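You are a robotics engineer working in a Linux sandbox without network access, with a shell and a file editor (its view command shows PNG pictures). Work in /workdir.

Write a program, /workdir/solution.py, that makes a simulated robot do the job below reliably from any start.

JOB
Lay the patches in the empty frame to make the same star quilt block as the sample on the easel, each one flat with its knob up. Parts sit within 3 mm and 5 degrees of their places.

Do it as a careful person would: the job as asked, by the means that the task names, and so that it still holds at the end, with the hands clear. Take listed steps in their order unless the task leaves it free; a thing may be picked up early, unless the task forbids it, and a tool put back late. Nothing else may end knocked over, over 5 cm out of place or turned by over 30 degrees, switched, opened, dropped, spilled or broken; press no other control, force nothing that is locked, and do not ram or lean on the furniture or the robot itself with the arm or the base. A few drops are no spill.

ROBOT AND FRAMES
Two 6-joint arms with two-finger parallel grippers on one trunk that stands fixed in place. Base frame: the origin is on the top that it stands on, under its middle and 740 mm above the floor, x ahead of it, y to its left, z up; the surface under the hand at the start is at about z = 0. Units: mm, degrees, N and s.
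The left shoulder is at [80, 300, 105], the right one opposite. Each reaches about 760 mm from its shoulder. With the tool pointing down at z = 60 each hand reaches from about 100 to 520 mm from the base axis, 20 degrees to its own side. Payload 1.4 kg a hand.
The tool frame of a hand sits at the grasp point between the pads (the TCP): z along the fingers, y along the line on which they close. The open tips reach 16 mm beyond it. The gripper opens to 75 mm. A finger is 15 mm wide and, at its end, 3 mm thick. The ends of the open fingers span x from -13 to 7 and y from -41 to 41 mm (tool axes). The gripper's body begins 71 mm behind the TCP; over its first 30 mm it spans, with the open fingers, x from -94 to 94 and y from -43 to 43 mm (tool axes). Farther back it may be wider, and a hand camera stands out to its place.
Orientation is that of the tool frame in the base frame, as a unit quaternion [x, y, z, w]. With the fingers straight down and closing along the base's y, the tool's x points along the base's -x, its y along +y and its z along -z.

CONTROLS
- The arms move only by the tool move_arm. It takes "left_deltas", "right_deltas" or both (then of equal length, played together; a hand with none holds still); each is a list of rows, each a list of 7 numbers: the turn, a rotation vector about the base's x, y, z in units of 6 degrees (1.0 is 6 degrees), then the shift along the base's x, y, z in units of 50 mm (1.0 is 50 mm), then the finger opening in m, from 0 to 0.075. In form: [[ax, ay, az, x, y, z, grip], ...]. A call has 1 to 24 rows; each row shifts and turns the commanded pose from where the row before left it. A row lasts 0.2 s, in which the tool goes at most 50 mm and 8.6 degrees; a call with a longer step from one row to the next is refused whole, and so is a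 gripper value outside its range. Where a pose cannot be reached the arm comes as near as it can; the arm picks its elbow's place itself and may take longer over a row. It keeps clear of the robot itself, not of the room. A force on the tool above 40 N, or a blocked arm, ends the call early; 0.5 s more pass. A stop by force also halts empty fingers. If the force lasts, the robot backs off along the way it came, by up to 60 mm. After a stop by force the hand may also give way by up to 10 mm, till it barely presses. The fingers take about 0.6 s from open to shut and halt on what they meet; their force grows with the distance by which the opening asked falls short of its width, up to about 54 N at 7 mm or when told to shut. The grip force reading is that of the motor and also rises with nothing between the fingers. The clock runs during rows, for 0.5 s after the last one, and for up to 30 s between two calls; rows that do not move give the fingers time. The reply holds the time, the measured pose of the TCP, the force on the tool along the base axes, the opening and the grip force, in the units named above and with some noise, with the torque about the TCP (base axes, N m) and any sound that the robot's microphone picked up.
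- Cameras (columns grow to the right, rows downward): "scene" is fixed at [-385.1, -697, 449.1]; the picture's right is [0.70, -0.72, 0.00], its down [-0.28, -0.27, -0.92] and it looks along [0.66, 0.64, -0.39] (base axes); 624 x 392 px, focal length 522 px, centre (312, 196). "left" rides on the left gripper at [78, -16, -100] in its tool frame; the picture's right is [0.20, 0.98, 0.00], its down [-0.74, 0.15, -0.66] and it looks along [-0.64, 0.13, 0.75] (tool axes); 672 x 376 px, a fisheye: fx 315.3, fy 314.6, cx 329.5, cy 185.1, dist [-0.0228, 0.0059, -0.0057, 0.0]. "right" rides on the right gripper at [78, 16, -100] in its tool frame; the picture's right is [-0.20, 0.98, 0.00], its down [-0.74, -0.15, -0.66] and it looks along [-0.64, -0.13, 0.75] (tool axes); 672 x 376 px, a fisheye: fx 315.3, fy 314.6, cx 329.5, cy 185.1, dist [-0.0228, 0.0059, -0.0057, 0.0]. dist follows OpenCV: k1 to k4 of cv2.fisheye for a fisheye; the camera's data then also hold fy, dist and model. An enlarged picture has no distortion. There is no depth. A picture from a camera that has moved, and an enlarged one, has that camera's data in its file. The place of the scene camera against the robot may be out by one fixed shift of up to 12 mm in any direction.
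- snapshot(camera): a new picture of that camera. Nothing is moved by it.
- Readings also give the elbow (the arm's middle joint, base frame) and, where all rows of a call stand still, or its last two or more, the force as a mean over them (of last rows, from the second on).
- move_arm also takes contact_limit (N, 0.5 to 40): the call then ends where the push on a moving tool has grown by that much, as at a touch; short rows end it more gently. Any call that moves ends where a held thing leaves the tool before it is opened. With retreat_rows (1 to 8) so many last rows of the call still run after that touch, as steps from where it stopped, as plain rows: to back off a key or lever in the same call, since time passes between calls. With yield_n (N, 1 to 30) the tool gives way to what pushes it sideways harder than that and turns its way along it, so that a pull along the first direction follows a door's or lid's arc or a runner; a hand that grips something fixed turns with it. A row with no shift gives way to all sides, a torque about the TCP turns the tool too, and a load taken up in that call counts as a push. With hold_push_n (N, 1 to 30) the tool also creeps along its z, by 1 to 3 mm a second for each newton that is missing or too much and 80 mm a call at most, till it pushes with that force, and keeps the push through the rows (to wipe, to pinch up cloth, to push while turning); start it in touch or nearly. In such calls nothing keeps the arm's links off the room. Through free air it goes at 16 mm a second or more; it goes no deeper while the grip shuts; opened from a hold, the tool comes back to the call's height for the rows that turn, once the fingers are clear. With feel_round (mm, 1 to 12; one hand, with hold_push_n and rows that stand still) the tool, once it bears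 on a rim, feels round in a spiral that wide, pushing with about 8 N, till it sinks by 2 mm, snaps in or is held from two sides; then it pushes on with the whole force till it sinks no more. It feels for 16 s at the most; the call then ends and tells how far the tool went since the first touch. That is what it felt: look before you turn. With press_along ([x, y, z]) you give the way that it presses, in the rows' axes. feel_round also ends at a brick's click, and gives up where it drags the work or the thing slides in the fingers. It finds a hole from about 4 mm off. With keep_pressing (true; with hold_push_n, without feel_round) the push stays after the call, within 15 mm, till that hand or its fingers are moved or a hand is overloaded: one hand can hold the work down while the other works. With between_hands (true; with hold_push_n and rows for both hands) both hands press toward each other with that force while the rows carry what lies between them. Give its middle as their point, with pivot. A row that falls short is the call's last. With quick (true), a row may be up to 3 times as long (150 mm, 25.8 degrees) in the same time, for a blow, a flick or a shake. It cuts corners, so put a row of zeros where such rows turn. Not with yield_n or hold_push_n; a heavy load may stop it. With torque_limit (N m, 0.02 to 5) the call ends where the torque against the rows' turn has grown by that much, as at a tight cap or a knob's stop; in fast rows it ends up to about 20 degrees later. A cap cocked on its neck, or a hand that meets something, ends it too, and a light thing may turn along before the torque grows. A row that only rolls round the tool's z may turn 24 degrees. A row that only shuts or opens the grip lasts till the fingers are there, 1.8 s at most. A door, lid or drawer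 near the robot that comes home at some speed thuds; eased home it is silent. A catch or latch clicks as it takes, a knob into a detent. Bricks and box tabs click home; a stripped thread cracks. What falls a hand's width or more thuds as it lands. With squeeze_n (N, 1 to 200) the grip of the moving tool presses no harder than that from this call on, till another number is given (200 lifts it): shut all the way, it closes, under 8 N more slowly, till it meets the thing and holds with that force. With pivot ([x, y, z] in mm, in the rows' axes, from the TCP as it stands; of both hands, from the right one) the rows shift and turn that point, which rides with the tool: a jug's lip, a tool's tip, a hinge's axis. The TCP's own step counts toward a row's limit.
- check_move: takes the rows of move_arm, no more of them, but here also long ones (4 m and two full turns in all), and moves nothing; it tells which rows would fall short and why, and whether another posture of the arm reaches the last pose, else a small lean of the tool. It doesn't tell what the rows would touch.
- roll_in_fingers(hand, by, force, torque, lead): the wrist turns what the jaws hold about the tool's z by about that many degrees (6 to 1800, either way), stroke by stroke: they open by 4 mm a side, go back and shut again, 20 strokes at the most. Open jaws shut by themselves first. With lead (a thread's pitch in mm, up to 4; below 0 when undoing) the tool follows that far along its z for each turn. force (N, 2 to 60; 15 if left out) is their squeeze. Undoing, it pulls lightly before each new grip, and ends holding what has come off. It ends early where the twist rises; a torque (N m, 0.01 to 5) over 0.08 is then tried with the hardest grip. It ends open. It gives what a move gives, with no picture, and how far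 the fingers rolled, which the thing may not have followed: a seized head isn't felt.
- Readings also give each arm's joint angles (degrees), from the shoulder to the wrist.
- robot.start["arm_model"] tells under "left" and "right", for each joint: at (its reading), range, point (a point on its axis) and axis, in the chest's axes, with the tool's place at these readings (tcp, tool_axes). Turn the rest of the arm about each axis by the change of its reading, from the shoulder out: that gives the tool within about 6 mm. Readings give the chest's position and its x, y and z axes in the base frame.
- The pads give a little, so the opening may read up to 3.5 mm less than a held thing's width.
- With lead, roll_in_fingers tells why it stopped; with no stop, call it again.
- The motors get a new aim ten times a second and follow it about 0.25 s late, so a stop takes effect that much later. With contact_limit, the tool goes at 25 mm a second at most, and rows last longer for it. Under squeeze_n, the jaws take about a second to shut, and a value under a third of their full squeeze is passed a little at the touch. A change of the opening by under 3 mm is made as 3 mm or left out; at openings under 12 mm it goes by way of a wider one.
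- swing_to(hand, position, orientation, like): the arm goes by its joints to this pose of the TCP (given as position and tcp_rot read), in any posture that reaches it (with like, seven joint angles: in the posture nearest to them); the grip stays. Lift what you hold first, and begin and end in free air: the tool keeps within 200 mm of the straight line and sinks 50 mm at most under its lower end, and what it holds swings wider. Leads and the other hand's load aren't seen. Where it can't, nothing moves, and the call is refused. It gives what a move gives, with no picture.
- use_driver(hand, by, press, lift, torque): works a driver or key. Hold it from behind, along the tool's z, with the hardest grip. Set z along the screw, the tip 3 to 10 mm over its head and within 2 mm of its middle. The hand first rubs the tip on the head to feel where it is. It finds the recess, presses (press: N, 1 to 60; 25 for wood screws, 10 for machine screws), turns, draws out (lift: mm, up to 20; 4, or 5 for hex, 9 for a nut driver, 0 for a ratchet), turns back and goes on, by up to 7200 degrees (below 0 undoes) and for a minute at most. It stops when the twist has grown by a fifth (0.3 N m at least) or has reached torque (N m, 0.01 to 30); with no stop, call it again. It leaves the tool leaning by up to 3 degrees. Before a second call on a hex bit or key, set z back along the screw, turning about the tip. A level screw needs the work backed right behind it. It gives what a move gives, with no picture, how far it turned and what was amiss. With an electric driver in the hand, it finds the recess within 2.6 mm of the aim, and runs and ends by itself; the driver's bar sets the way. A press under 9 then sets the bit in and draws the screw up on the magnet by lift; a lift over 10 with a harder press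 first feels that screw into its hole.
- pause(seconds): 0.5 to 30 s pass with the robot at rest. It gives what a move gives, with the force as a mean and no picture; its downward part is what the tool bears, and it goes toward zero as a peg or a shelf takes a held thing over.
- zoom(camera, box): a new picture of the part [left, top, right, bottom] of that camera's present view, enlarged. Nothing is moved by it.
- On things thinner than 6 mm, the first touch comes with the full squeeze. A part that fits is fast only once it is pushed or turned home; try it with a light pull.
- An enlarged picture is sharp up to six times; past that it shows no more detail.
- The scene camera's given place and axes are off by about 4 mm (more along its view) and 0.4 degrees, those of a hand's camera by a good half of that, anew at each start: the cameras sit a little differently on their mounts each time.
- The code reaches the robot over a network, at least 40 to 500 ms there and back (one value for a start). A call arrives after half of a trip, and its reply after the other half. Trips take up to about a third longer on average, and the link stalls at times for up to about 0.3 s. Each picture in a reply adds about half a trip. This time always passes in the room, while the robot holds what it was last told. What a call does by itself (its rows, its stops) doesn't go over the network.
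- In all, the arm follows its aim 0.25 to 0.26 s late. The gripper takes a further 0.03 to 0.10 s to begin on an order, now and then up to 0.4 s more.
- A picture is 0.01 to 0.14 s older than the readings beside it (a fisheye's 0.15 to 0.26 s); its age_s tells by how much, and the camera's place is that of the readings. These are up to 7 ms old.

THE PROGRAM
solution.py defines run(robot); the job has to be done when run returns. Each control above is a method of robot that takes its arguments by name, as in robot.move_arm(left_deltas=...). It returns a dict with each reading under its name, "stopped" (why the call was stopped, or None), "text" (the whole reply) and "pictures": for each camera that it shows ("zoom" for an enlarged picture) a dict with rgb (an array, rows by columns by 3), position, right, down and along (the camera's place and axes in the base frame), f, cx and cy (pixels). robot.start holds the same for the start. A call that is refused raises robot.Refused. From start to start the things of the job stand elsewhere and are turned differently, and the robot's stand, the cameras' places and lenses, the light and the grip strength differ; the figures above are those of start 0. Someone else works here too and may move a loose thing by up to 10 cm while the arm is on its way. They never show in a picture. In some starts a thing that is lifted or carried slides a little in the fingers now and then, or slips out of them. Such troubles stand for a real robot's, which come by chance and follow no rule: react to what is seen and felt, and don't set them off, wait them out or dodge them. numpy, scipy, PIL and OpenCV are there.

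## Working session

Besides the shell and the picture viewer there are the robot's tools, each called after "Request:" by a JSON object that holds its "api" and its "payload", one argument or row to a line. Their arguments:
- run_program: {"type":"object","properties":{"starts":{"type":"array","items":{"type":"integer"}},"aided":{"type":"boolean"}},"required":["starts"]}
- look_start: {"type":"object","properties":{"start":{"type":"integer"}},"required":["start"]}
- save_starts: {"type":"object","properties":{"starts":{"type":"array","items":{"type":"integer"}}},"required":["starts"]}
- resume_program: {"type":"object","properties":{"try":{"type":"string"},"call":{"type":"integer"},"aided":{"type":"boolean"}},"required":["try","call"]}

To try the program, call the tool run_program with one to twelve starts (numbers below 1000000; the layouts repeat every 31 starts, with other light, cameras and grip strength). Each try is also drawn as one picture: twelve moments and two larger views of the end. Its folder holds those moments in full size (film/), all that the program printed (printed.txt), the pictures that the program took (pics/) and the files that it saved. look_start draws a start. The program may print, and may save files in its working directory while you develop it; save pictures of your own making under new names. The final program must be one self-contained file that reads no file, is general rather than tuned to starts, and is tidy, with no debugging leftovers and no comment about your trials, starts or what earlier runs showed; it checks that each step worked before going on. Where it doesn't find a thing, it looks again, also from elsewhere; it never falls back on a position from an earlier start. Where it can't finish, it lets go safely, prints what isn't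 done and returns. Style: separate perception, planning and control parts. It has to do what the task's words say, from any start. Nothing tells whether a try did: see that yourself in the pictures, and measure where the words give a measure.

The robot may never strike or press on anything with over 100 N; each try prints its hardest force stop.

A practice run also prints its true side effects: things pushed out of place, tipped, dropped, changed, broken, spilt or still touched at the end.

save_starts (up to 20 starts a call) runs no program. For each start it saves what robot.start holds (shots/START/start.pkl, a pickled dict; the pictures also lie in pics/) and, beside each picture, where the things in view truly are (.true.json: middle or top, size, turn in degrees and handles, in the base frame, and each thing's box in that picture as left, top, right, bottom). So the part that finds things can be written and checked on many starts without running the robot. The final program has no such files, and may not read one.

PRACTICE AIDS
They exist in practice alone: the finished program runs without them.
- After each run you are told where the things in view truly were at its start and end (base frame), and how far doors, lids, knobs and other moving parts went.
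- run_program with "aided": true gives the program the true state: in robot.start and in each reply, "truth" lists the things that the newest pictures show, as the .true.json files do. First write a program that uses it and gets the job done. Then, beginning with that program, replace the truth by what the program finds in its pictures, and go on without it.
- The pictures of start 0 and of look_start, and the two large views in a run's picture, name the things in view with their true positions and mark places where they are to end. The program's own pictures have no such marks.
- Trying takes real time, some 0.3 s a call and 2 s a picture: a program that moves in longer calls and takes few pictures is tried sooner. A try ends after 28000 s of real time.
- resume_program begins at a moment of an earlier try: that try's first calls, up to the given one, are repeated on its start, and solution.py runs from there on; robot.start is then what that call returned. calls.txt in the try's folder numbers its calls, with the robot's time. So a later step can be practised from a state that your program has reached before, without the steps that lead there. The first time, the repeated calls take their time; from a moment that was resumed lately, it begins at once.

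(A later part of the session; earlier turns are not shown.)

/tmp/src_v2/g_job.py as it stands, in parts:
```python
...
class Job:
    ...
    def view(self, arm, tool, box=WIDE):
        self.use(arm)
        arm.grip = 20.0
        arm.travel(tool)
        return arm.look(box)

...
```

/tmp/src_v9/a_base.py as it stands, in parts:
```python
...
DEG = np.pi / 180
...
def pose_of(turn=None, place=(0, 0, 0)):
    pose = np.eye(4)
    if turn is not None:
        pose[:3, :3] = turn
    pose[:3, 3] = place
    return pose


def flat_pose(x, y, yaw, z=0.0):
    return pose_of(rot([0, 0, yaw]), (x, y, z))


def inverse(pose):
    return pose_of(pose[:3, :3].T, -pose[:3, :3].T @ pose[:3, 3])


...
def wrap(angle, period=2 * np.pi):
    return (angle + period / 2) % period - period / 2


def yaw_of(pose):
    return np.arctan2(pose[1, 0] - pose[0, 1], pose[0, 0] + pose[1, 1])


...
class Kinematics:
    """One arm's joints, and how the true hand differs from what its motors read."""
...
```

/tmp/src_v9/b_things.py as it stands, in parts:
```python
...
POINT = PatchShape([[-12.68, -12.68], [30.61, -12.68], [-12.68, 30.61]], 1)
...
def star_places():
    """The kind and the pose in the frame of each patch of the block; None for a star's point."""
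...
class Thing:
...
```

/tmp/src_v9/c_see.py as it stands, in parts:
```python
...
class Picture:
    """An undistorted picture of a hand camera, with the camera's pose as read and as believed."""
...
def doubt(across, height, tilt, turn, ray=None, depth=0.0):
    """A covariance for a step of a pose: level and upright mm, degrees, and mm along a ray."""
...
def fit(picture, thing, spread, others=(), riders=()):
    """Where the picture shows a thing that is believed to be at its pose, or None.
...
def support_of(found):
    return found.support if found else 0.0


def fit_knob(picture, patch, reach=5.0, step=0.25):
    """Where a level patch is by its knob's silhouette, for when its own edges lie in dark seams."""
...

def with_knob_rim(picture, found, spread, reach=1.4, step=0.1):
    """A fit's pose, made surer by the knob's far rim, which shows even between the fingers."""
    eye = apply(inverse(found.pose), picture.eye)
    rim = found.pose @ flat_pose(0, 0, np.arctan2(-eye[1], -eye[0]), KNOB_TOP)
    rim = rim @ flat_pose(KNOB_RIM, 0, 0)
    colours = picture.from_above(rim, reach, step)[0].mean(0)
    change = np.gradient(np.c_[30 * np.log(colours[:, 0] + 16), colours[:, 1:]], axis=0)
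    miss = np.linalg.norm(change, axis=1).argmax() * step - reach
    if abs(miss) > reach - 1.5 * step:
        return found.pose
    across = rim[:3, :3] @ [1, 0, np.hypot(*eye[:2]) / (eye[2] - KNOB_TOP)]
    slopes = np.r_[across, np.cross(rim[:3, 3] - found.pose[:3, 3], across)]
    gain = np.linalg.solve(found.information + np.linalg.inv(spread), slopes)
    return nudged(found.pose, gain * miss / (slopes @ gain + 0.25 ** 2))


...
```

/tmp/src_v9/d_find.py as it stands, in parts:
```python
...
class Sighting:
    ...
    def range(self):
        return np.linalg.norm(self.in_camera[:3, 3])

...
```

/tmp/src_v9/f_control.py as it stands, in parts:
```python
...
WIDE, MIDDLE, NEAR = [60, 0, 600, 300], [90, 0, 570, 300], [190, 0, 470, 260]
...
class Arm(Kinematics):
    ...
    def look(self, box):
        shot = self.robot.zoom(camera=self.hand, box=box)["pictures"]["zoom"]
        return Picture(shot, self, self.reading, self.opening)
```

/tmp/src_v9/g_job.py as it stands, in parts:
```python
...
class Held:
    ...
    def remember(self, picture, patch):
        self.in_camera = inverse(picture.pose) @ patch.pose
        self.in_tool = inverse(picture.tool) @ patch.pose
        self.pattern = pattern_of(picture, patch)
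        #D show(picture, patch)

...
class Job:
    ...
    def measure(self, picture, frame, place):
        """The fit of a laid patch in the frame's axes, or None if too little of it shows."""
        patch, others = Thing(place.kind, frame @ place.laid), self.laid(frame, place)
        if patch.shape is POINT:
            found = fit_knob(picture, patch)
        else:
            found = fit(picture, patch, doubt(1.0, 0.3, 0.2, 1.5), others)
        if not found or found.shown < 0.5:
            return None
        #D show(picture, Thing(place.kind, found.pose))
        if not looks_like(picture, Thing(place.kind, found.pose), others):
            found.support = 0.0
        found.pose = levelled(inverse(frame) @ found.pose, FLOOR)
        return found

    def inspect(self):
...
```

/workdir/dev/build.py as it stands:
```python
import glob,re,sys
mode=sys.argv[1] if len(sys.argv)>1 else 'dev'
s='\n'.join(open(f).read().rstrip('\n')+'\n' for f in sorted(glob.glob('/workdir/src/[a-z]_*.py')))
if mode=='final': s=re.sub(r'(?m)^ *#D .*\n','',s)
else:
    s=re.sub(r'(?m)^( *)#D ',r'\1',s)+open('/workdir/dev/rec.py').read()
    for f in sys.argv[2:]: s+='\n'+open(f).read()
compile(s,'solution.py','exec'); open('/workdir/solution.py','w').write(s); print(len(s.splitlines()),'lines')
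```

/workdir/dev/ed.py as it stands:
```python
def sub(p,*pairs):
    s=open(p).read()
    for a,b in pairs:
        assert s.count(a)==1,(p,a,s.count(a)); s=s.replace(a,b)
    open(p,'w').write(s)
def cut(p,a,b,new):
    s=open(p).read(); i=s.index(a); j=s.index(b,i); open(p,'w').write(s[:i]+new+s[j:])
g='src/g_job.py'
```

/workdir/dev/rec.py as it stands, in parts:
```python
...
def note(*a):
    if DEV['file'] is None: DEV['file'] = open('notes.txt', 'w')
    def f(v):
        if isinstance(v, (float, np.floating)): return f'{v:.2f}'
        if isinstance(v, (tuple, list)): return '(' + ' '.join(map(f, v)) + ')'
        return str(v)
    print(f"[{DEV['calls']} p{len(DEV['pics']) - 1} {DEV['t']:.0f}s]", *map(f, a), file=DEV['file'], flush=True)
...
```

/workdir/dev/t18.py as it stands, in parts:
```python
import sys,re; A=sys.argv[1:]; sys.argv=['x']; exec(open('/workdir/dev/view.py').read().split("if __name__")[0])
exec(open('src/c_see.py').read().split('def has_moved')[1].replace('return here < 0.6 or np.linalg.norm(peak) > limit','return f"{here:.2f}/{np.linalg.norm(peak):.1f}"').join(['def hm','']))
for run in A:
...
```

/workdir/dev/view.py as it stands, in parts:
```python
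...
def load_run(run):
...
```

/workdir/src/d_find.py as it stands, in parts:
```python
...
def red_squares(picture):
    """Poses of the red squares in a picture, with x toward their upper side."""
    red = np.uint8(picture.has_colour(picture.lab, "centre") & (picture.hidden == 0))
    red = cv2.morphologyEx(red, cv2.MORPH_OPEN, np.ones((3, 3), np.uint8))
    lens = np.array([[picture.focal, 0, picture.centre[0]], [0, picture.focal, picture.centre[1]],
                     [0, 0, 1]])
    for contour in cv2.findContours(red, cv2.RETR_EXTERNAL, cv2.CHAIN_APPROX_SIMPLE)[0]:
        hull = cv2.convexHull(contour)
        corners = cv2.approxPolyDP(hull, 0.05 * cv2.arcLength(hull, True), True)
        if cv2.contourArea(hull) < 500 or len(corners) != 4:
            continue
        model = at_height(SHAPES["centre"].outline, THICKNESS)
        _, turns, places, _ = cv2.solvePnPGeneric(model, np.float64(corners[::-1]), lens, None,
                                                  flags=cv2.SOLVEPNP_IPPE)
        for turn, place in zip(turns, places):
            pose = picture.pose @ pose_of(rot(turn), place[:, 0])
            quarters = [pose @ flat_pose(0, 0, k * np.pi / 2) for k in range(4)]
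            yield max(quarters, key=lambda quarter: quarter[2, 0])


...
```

```bash
cd /workdir && export OMP_NUM_THREADS=1 OPENBLAS_NUM_THREADS=1 && python3 dev/t51.py 023 025 026 028 029 030 033 034 | head -1; python3 - <<'E'
import pickle,numpy as np
np.set_printoptions(suppress=True,linewidth=200)
R=pickle.load(open('/tmp/t51.pkl','rb')); e=[];n=0
for r in R:
    v=np.array(r[5:11]).reshape(3,2); y,s=v[(v[:,1]+[.03,0,0]).argmax()]
    n+=s>.65
    if abs(y)>2 or abs(r[4])>2: print(r[:4],np.round(r[4:],2),'->',round(y,1),round(s,2))
print(n,len(R))
E
python3 dev/yaws.py 02[3568] 2>&1 | awk '($4>2 || $4<-2)' | cut -c1-100
```

```text
593 believed sd 0.2996049028429423 fit sd 0.5345923667858302 start +3.5: 0.6767170799646273 1.1268373812112384 start -3.5 -0.7052211305903222 1.1569760465816 support [0.55 0.74 0.83]
('023_start74', 122, 'blue', None) [0.07 2.33 0.41 3.42 0.38 1.49 0.38 0.9 ] -> 2.3 0.41
('023_start74', 130, 'blue', None) [ 0.2  -0.61  0.45  0.01  0.42 -2.14  0.51  0.96] -> -2.1 0.51
('026_start121', 88, 'blue', None) [-0.04 -0.03  0.54  4.88  0.45 -2.71  0.66  0.69] -> -2.7 0.66
('028_start135', 134, 'green', None) [-0.32  2.84  0.92  3.1   0.96  2.49  0.94  0.72] -> 3.1 0.96
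('029_start148', 105, 'blue', None) [ 0.14  2.14  0.4   3.25  0.46 -3.68  0.38  0.67] -> 3.2 0.46
('033_start20', 126, 'blue', 0.0) [ 0.43  2.32  0.44  4.7   0.45 -2.44  0.51  0.62] -> -2.4 0.51
525 593
multiprocessing.pool.RemoteTraceback: 
"""
Traceback (most recent call last):
IndexError: list index out of range
"""

The above exception was the direct cause of the following exception:

Traceback (most recent call last):
  File "/workdir/dev/yaws.py", line 27, in <module>
    for o in p.imap(one,sorted(glob.glob(f'/workdir/runs/{A[0]}*'))): print('\n'.join(o))
             ~~~~~~^^^^^^^^^^^^^^^^^^^^^^^^^^^^^^^^^^^^^^^^^^^^^^^^^
IndexError: list index out of range
```

```bash
cd /workdir && export OMP_NUM_THREADS=1 OPENBLAS_NUM_THREADS=1 && python3 - <<'E'
exec(open('dev/ed.py').read())
sub('src/c_see.py',
('''def with_knob_rim(''','''def with_turn(picture, patch, others):
    """A laid point's pose, turned as its edges show if enough of them stand out from the seams."""
    starts = [Thing(patch.kind, patch.pose @ flat_pose(0, 0, turn * DEG)) for turn in (0, -3, 3)]
    found = max((fit(picture, start, doubt(0.4, 0.3, 0.2, 2.5), others) for start in starts),
                key=support_of)
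    if support_of(found) < 0.75:
        return patch.pose
    return patch.pose @ flat_pose(0, 0, yaw_of(found.pose) - yaw_of(patch.pose))


def with_knob_rim('''))
E
cat > dev/t52.py <<'E'
import sys,re,json
A=sys.argv[1:]; sys.argv=['x']
exec(open('/workdir/dev/view.py').read().split("if __name__")[0])
from multiprocessing import Pool
def raw(run,n,hand,opening,fr):
    d=f'/workdir/runs/{run}/pics/{n}_zoom'; c=json.load(open(d+'.json')); c['rgb']=cv2.imread(d+'.png')[...,::-1]
    D=pickle.load(open('/workdir/runs/034_start17/dev.pkl','rb')); m=[p for p in D['pics'] if p['hand']==hand][-1]
    cam=lambda s:pose_of(Rotation.from_matrix(np.c_[s['right'],s['down'],s['along']]).as_matrix(),s['position'])
    tool=cam(c)@inverse(cam(m['shot']))@m['tool']; P=Picture(c,Kinematics(D['start'],hand),tool,opening); P.rgb=c['rgb']
    for sp in (doubt(8,6,2.5,3),doubt(2,2,.6,.7)):
        f=fit(P,Thing('frame',fr),sp,[Thing('blue',fr@T) for k,T in star_places() if not k],[Thing(k,fr@T) for k,T in star_places() if k]); fr=f.pose
    return P,fr,f.support
def yaws(P,fr,block):
    out={}
    for j,(k,T,L) in enumerate(block):
        if k in('blue','green'):
            t=Thing(k,fr@L); f=fit_knob(P,t)
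            if f and f.shown>.5 and f.support>.6:
                q=with_turn(P,Thing(k,f.pose),[Thing(a,fr@b) for i,(a,_,b) in enumerate(block) if i!=j])
                out[j]=None if q is f.pose else round(wrap(yaw_of(q)-yaw_of(fr@T))/DEG,1)
    return out
def job(run):
    D,pic=load_run(run); B=[k for k in D['keep'] if k[0]=='block'][-1]; R={}
    for i in range(B[1]-4,B[1]+1):
        P=pic(i)
        if P.things:
            for j,y in yaws(P,P.things[0].pose,B[2]).items(): R.setdefault((run,j),[]).append(y)
    return R
block=[(k or 'green',T,T) for k,T in star_places()]
for n in (504,513,516,519,522):
    P,fr,s=raw('035_start172',n,'right',22,flat_pose(310,100,0)); print(n,round(s,2),yaws(P,fr,block))
runs=[d.split('/')[-1] for a in A for d in sorted(glob.glob(f'/workdir/runs/{a}*'))]
with Pool(3) as p: R={k:v for r in p.map(job,runs) for k,v in r.items()}
v=[y for ys in R.values() for y in ys]; print(len(v),np.mean([y is not None for y in v]),np.std([y for y in v if y is not None]))
for k,ys in R.items():
    if any(y is not None and abs(y)>2.4 for y in ys): print(k,[y and float(y) for y in ys])
E
time python3 dev/t52.py 028 029 030 2>&1 | sed 's/np.float64//g'
```

```text
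504 0.61 {7: None, 8: (-0.3), 11: (3.8), 12: (-0.2), 15: (0.1)}
513 0.73 {3: None, 4: None, 7: (1.3), 8: None, 11: (4.3), 12: None, 16: None}
516 0.7 {3: (0.0), 4: None, 7: None, 11: None, 12: (0.0), 15: (0.4), 16: None}
519 0.75 {3: None, 4: None, 7: None, 8: (-1.0), 11: (3.3), 12: None, 15: None, 16: None}
522 0.71 {3: (0.4), 4: None, 7: None, 11: None, 12: (0.0), 15: (-0.2), 16: None}
1281 0.5238095238095238 0.6209825650399067
('028_start135', 15) [2.2, 2.7, None, 3.0]
('029_start154', 3) [None, 1.6, 2.7, 1.0, 0.5]
('029_start155', 3) [None, 0.6, -0.3, 2.7, -0.6]
('030_start166', 11) [-0.9, None, -2.6, -1.7, -1.7]
real	5m1.570s
user	7m26.309s
sys	0m1.211s
```

```bash
cd /workdir && python3 - <<'E'
exec(open('dev/ed.py').read())
sub(g,('''            found.support = 0.0
        found.pose = levelled''','''            found.support = 0.0
        elif patch.shape is POINT:
            found.pose = with_turn(picture, Thing(place.kind, found.pose), others)
        found.pose = levelled'''))
E
cat > dev/x_askew.py <<'E'
# practice only: mis-measure some points in the hand by a few degrees, to try the check of their turn
_take = Job.take; ASKEW = dict(n=0)
def take(self, move):
    _take(self, move)
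    if move.patch.shape is POINT and move.place and not move.place.tries:
        ASKEW['n'] += 1
        if ASKEW['n'] % 2 == 0:
            turn = flat_pose(0, 0, (3.5 if ASKEW['n'] % 4 else -3.5) * DEG); h = self.held
            picture = move.arm.look(NEAR); h.remember(picture, Thing(h.kind, picture.pose @ h.in_camera @ turn)); note('SLIDE', 0, 3.5, 0)
Job.take = take
E
python3 dev/build.py dev dev/x_askew.py
```

```text
2182 lines
```

Request:
{"api": "run_program", "payload": {
  "starts": [17,5,10],
  "aided": true
}}

```text
start 17: the program ran to its end; ended at 1279 s after 654 calls; force stops 0; side effects: none; picture: runs/036_start17/film.png
truly, at the start (base frame, mm): centre patch middle [415.0, 322.0, 11.0], turned 63.0 degrees; blue point patch middle [470.0, 135.0, 11.0], turned -26.0 degrees; blue point patch middle [432.0, -359.0, 11.0], turned -86.0 degrees; blue point patch middle [199.0, 378.0, 11.0], turned -71.0 degrees; blue point patch middle [271.0, -148.0, 11.0], turned 0.0 degrees; green point patch middle [91.0, -123.0, 11.0], turned -118.0 degrees; green point patch middle [311.0, 448.0, 11.0], turned 146.0 degrees; green point patch middle [392.0, 516.0, 11.0], turned 10.0 degrees; green point patch middle [219.0, -224.0, 11.0], turned 98.0 degrees; large triangle patch middle [599.0, 292.0, 11.0], turned 89.0 degrees; large triangle patch middle [118.0, 13.0, 11.0], turned -59.0 degrees; large triangle patch middle [382.0, -117.0, 11.0], turned -128.0 degrees; large triangle patch middle [254.0, 281.0, 11.0], turned 175.0 degrees; corner patch middle [186.0, -297.0, 11.0], turned 53.0 degrees; corner patch middle [87.0, 138.0, 11.0], turned 68.0 degrees; corner patch middle [497.0, 473.0, 11.0], turned -8.0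 degrees
truly, at the end (base frame, mm): centre patch middle [310.0, 101.0, 19.0], turned 0.0 degrees; blue point patch middle [286.0, 168.0, 19.0], turned 0.0 degrees; blue point patch middle [334.0, 33.0, 19.0], turned 180.0 degrees; blue point patch middle [377.0, 123.0, 19.0], turned -90.0 degrees; blue point patch middle [242.0, 76.0, 19.0], turned 89.0 degrees; green point patch middle [243.0, 123.0, 19.0], turned 90.0 degrees; green point patch middle [377.0, 77.0, 19.0], turned -93.0 degrees; green point patch middle [334.0, 168.0, 19.0], turned 1.0 degrees; green point patch middle [287.0, 34.0, 19.0], turned 177.0 degrees; large triangle patch middle [310.0, 31.0, 19.0], turned 180.0 degrees; large triangle patch middle [311.0, 169.0, 19.0], turned 0.0 degrees; large triangle patch middle [242.0, 100.0, 19.0], turned 90.0 degrees; large triangle patch middle [379.0, 101.0, 19.0], turned -90.0 degrees; corner patch middle [242.0, 32.0, 19.0], turned 180.0 degrees; corner patch middle [378.0, 168.0, 19.0], turned 0.0 degrees; corner patch middle [378.0, 32.0, 19.0], turned -90.0 degrees
laid 17 worst 1.8

start 5: the program ran to its end; ended at 1286 s after 598 calls; force stops 0; side effects: none; picture: runs/036_start5/film.png
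truly, at the start (base frame, mm): centre patch middle [533.0, -50.0, 11.0], turned -101.0 degrees; blue point patch middle [103.0, 11.0, 11.0], turned -39.0 degrees; blue point patch middle [499.0, -508.0, 11.0], turned 180.0 degrees; blue point patch middle [103.0, 174.0, 11.0], turned 66.0 degrees; blue point patch middle [476.0, -183.0, 11.0], turned 67.0 degrees; green point patch middle [264.0, -380.0, 11.0], turned -47.0 degrees; green point patch middle [398.0, 115.0, 11.0], turned -136.0 degrees; green point patch middle [122.0, -189.0, 11.0], turned -2.0 degrees; green point patch middle [387.0, -389.0, 11.0], turned 81.0 degrees; large triangle patch middle [534.0, 82.0, 11.0], turned 97.0 degrees; large triangle patch middle [487.0, -340.0, 11.0], turned 81.0 degrees; large triangle patch middle [435.0, -614.0, 11.0], turned -161.0 degrees; large triangle patch middle [365.0, -6.0, 11.0], turned 10.0 degrees; corner patch middle [138.0, -388.0, 11.0], turned -74.0 degrees; corner patch middle [271.0, 144.0, 11.0], turned -114.0 degrees; corner patch middle [400.0, 207.0, 11.0], turned 24.0 degrees
truly, at the end (base frame, mm): centre patch middle [312.0, -201.0, 19.0], turned -180.0 degrees; blue point patch middle [335.0, -267.0, 19.0], turned 180.0 degrees; blue point patch middle [286.0, -134.0, 19.0], turned 3.0 degrees; blue point patch middle [245.0, -224.0, 19.0], turned 90.0 degrees; blue point patch middle [378.0, -177.0, 19.0], turned -90.0 degrees; green point patch middle [334.0, -133.0, 19.0], turned -3.0 degrees; green point patch middle [243.0, -178.0, 19.0], turned 90.0 degrees; green point patch middle [287.0, -268.0, 19.0], turned -178.0 degrees; green point patch middle [378.0, -223.0, 19.0], turned -90.0 degrees; large triangle patch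 middle [311.0, -269.0, 19.0], turned 180.0 degrees; large triangle patch middle [378.0, -200.0, 19.0], turned -90.0 degrees; large triangle patch middle [241.0, -201.0, 19.0], turned 90.0 degrees; large triangle patch middle [310.0, -132.0, 19.0], turned 0.0 degrees; corner patch middle [242.0, -268.0, 19.0], turned 180.0 degrees; corner patch middle [242.0, -132.0, 19.0], turned -90.0 degrees; corner patch middle [378.0, -268.0, 19.0], turned -90.0 degrees
laid 17 worst 1.9

start 10: the program ran to its end; ended at 1069 s after 553 calls; force stops 0; side effects: none; picture: runs/036_start10/film.png
truly, at the start (base frame, mm): centre patch middle [495.0, -89.0, 11.0], turned 120.0 degrees; blue point patch middle [267.0, -23.0, 11.0], turned -52.0 degrees; blue point patch middle [383.0, -622.0, 11.0], turned -26.0 degrees; blue point patch middle [152.0, 29.0, 11.0], turned 110.0 degrees; blue point patch middle [63.0, -445.0, 11.0], turned 74.0 degrees; green point patch middle [214.0, -473.0, 11.0], turned -72.0 degrees; green point patch middle [442.0, 30.0, 11.0], turned 141.0 degrees; green point patch middle [340.0, -30.0, 11.0], turned 164.0 degrees; green point patch middle [423.0, -191.0, 11.0], turned 99.0 degrees; large triangle patch middle [457.0, 177.0, 11.0], turned 163.0 degrees; large triangle patch middle [423.0, -406.0, 11.0], turned -103.0 degrees; large triangle patch middle [174.0, -586.0, 11.0], turned 5.0 degrees; large triangle patch middle [440.0, -282.0, 11.0], turned 92.0 degrees; corner patch middle [422.0, -526.0, 11.0], turned 112.0 degrees; corner patch middle [90.0, -52.0, 11.0], turned 31.0 degrees; corner patch middle [54.0, 145.0, 11.0], turned -67.0 degrees
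truly, at the end (base frame, mm): centre patch middle [261.0, -251.0, 19.0], turned 91.0 degrees; blue point patch middle [327.0, -228.0, 19.0], turned -90.0 degrees; blue point patch middle [282.0, -317.0, 19.0], turned -180.0 degrees; blue point patch middle [193.0, -274.0, 19.0], turned 91.0 degrees; blue point patch middle [237.0, -183.0, 19.0], turned 1.0 degrees; green point patch middle [194.0, -228.0, 19.0], turned 90.0 degrees; green point patch middle [236.0, -317.0, 19.0], turned -179.0 degrees; green point patch middle [328.0, -274.0, 19.0], turned -90.0 degrees; green point patch middle [282.0, -185.0, 19.0], turned 1.0 degrees; large triangle patch middle [258.0, -319.0, 19.0], turned -180.0 degrees; large triangle patch middle [328.0, -250.0, 19.0], turned -90.0 degrees; large triangle patch middle [260.0, -182.0, 19.0], turned 0.0 degrees; large triangle patch middle [191.0, -250.0, 19.0], turned 90.0 degrees; corner patch middle [191.0, -182.0, 19.0], turned -180.0 degrees; corner patch middle [191.0, -319.0, 19.0], turned -90.0 degrees; corner patch middle [328.0, -319.0, 19.0], turned -180.0 degrees
laid 17 worst 2.2
```

```bash
cd /workdir && export OMP_NUM_THREADS=1 OPENBLAS_NUM_THREADS=1 && python3 dev/ev.py 036 | head -120
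```

```text
== 036_start10
274/p90 bluR(160,26) SLIDE0,3.50,0 OFF blue [-0.4  0.4  0.   0.   
295/p97 bluR* CLEAR(228,-189) s 
329/p105 greR(431,-176) SLIDE0,3.50,0 blocked INSPECT 
412/p133 bluR(378,-622) SLIDE0,3.50,0 ih[1.7mm 1° 0.83] blocked ih[4.0mm 8° 0.86] ih[4.9mm 5° 0.77] ih[0.2mm 0° 0.47] T:blue is not seen in hand ih[10.7mm 10° 0.59] 
470/p151 bluR(283,-417) SLIDE0,3.50,0 blockedx2 INSPECT 
518/p168 greR(440,48) INSPECT
== 036_start17
46/p20 corL(250,-62) pk[p21 0.01] T:corner is not where it was s 
199/p63 larR(386,-123) INSPECT 
319/p100 greL(315,456) SLIDE0,3.50,0 
369/p116 greL(408,504) SLIDE0,3.50,0 blockedx3 INSPECT 
459/p144 greR(226,-216) SLIDE0,3.50,0 blockedx2 INSPECT 
563/p172 greR(80,-128) SLIDE0,3.50,0 blockedx4 T:green does not go in 
615/p188 greL(154,129) INSPECT
== 036_start5
302/p93 greR(265,-393) SLIDE0,3.50,0 
339/p106 bluR(510,-496) SLIDE0,3.50,0 
379/p119 greR(377,117) SLIDE0,3.50,0 OFF green [ 0.2 -0.2  0.   0.  
402/p126 greR* CLEAR(248,-170) s 
417/p128 greR(250,-31) NR 
457/p140 greR(126,-201) SLIDE0,3.50,0 blocked INSPECT OFF large [ 2.8 -1.   0.   0.  
498/p154 larR* CLEAR(311,-272) s 
512/p156 larR(314,-384) OFF large [-0.9 -2.4  0.   0.  
546/p167 larR* CLEAR(234,-204) s 
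561/p169 larR(185,-31) INSPECT
```

```bash
cd /workdir && python3 dev/build.py final && wc solution.py && awk 'length>100' solution.py | wc -l && grep -n "truth\|note(\|show(\|imwrite\|open(" solution.py; diff /tmp/sol_final_v9.py solution.py
```

```text
2095 lines
 2095 11776 99390 solution.py
0
698a699,708
> def with_turn(picture, patch, others):
>     """A laid point's pose, turned as its edges show if enough of them stand out from the seams."""
>     starts = [Thing(patch.kind, patch.pose @ flat_pose(0, 0, turn * DEG)) for turn in (0, -3, 3)]
>     found = max((fit(picture, start, doubt(0.4, 0.3, 0.2, 2.5), others) for start in starts),
>                 key=support_of)
>     if support_of(found) < 0.75:
>         return patch.pose
>     return patch.pose @ flat_pose(0, 0, yaw_of(found.pose) - yaw_of(patch.pose))
> 
> 
1793a1804,1805
>         elif patch.shape is POINT:
>             found.pose = with_turn(picture, Thing(place.kind, found.pose), others)
```

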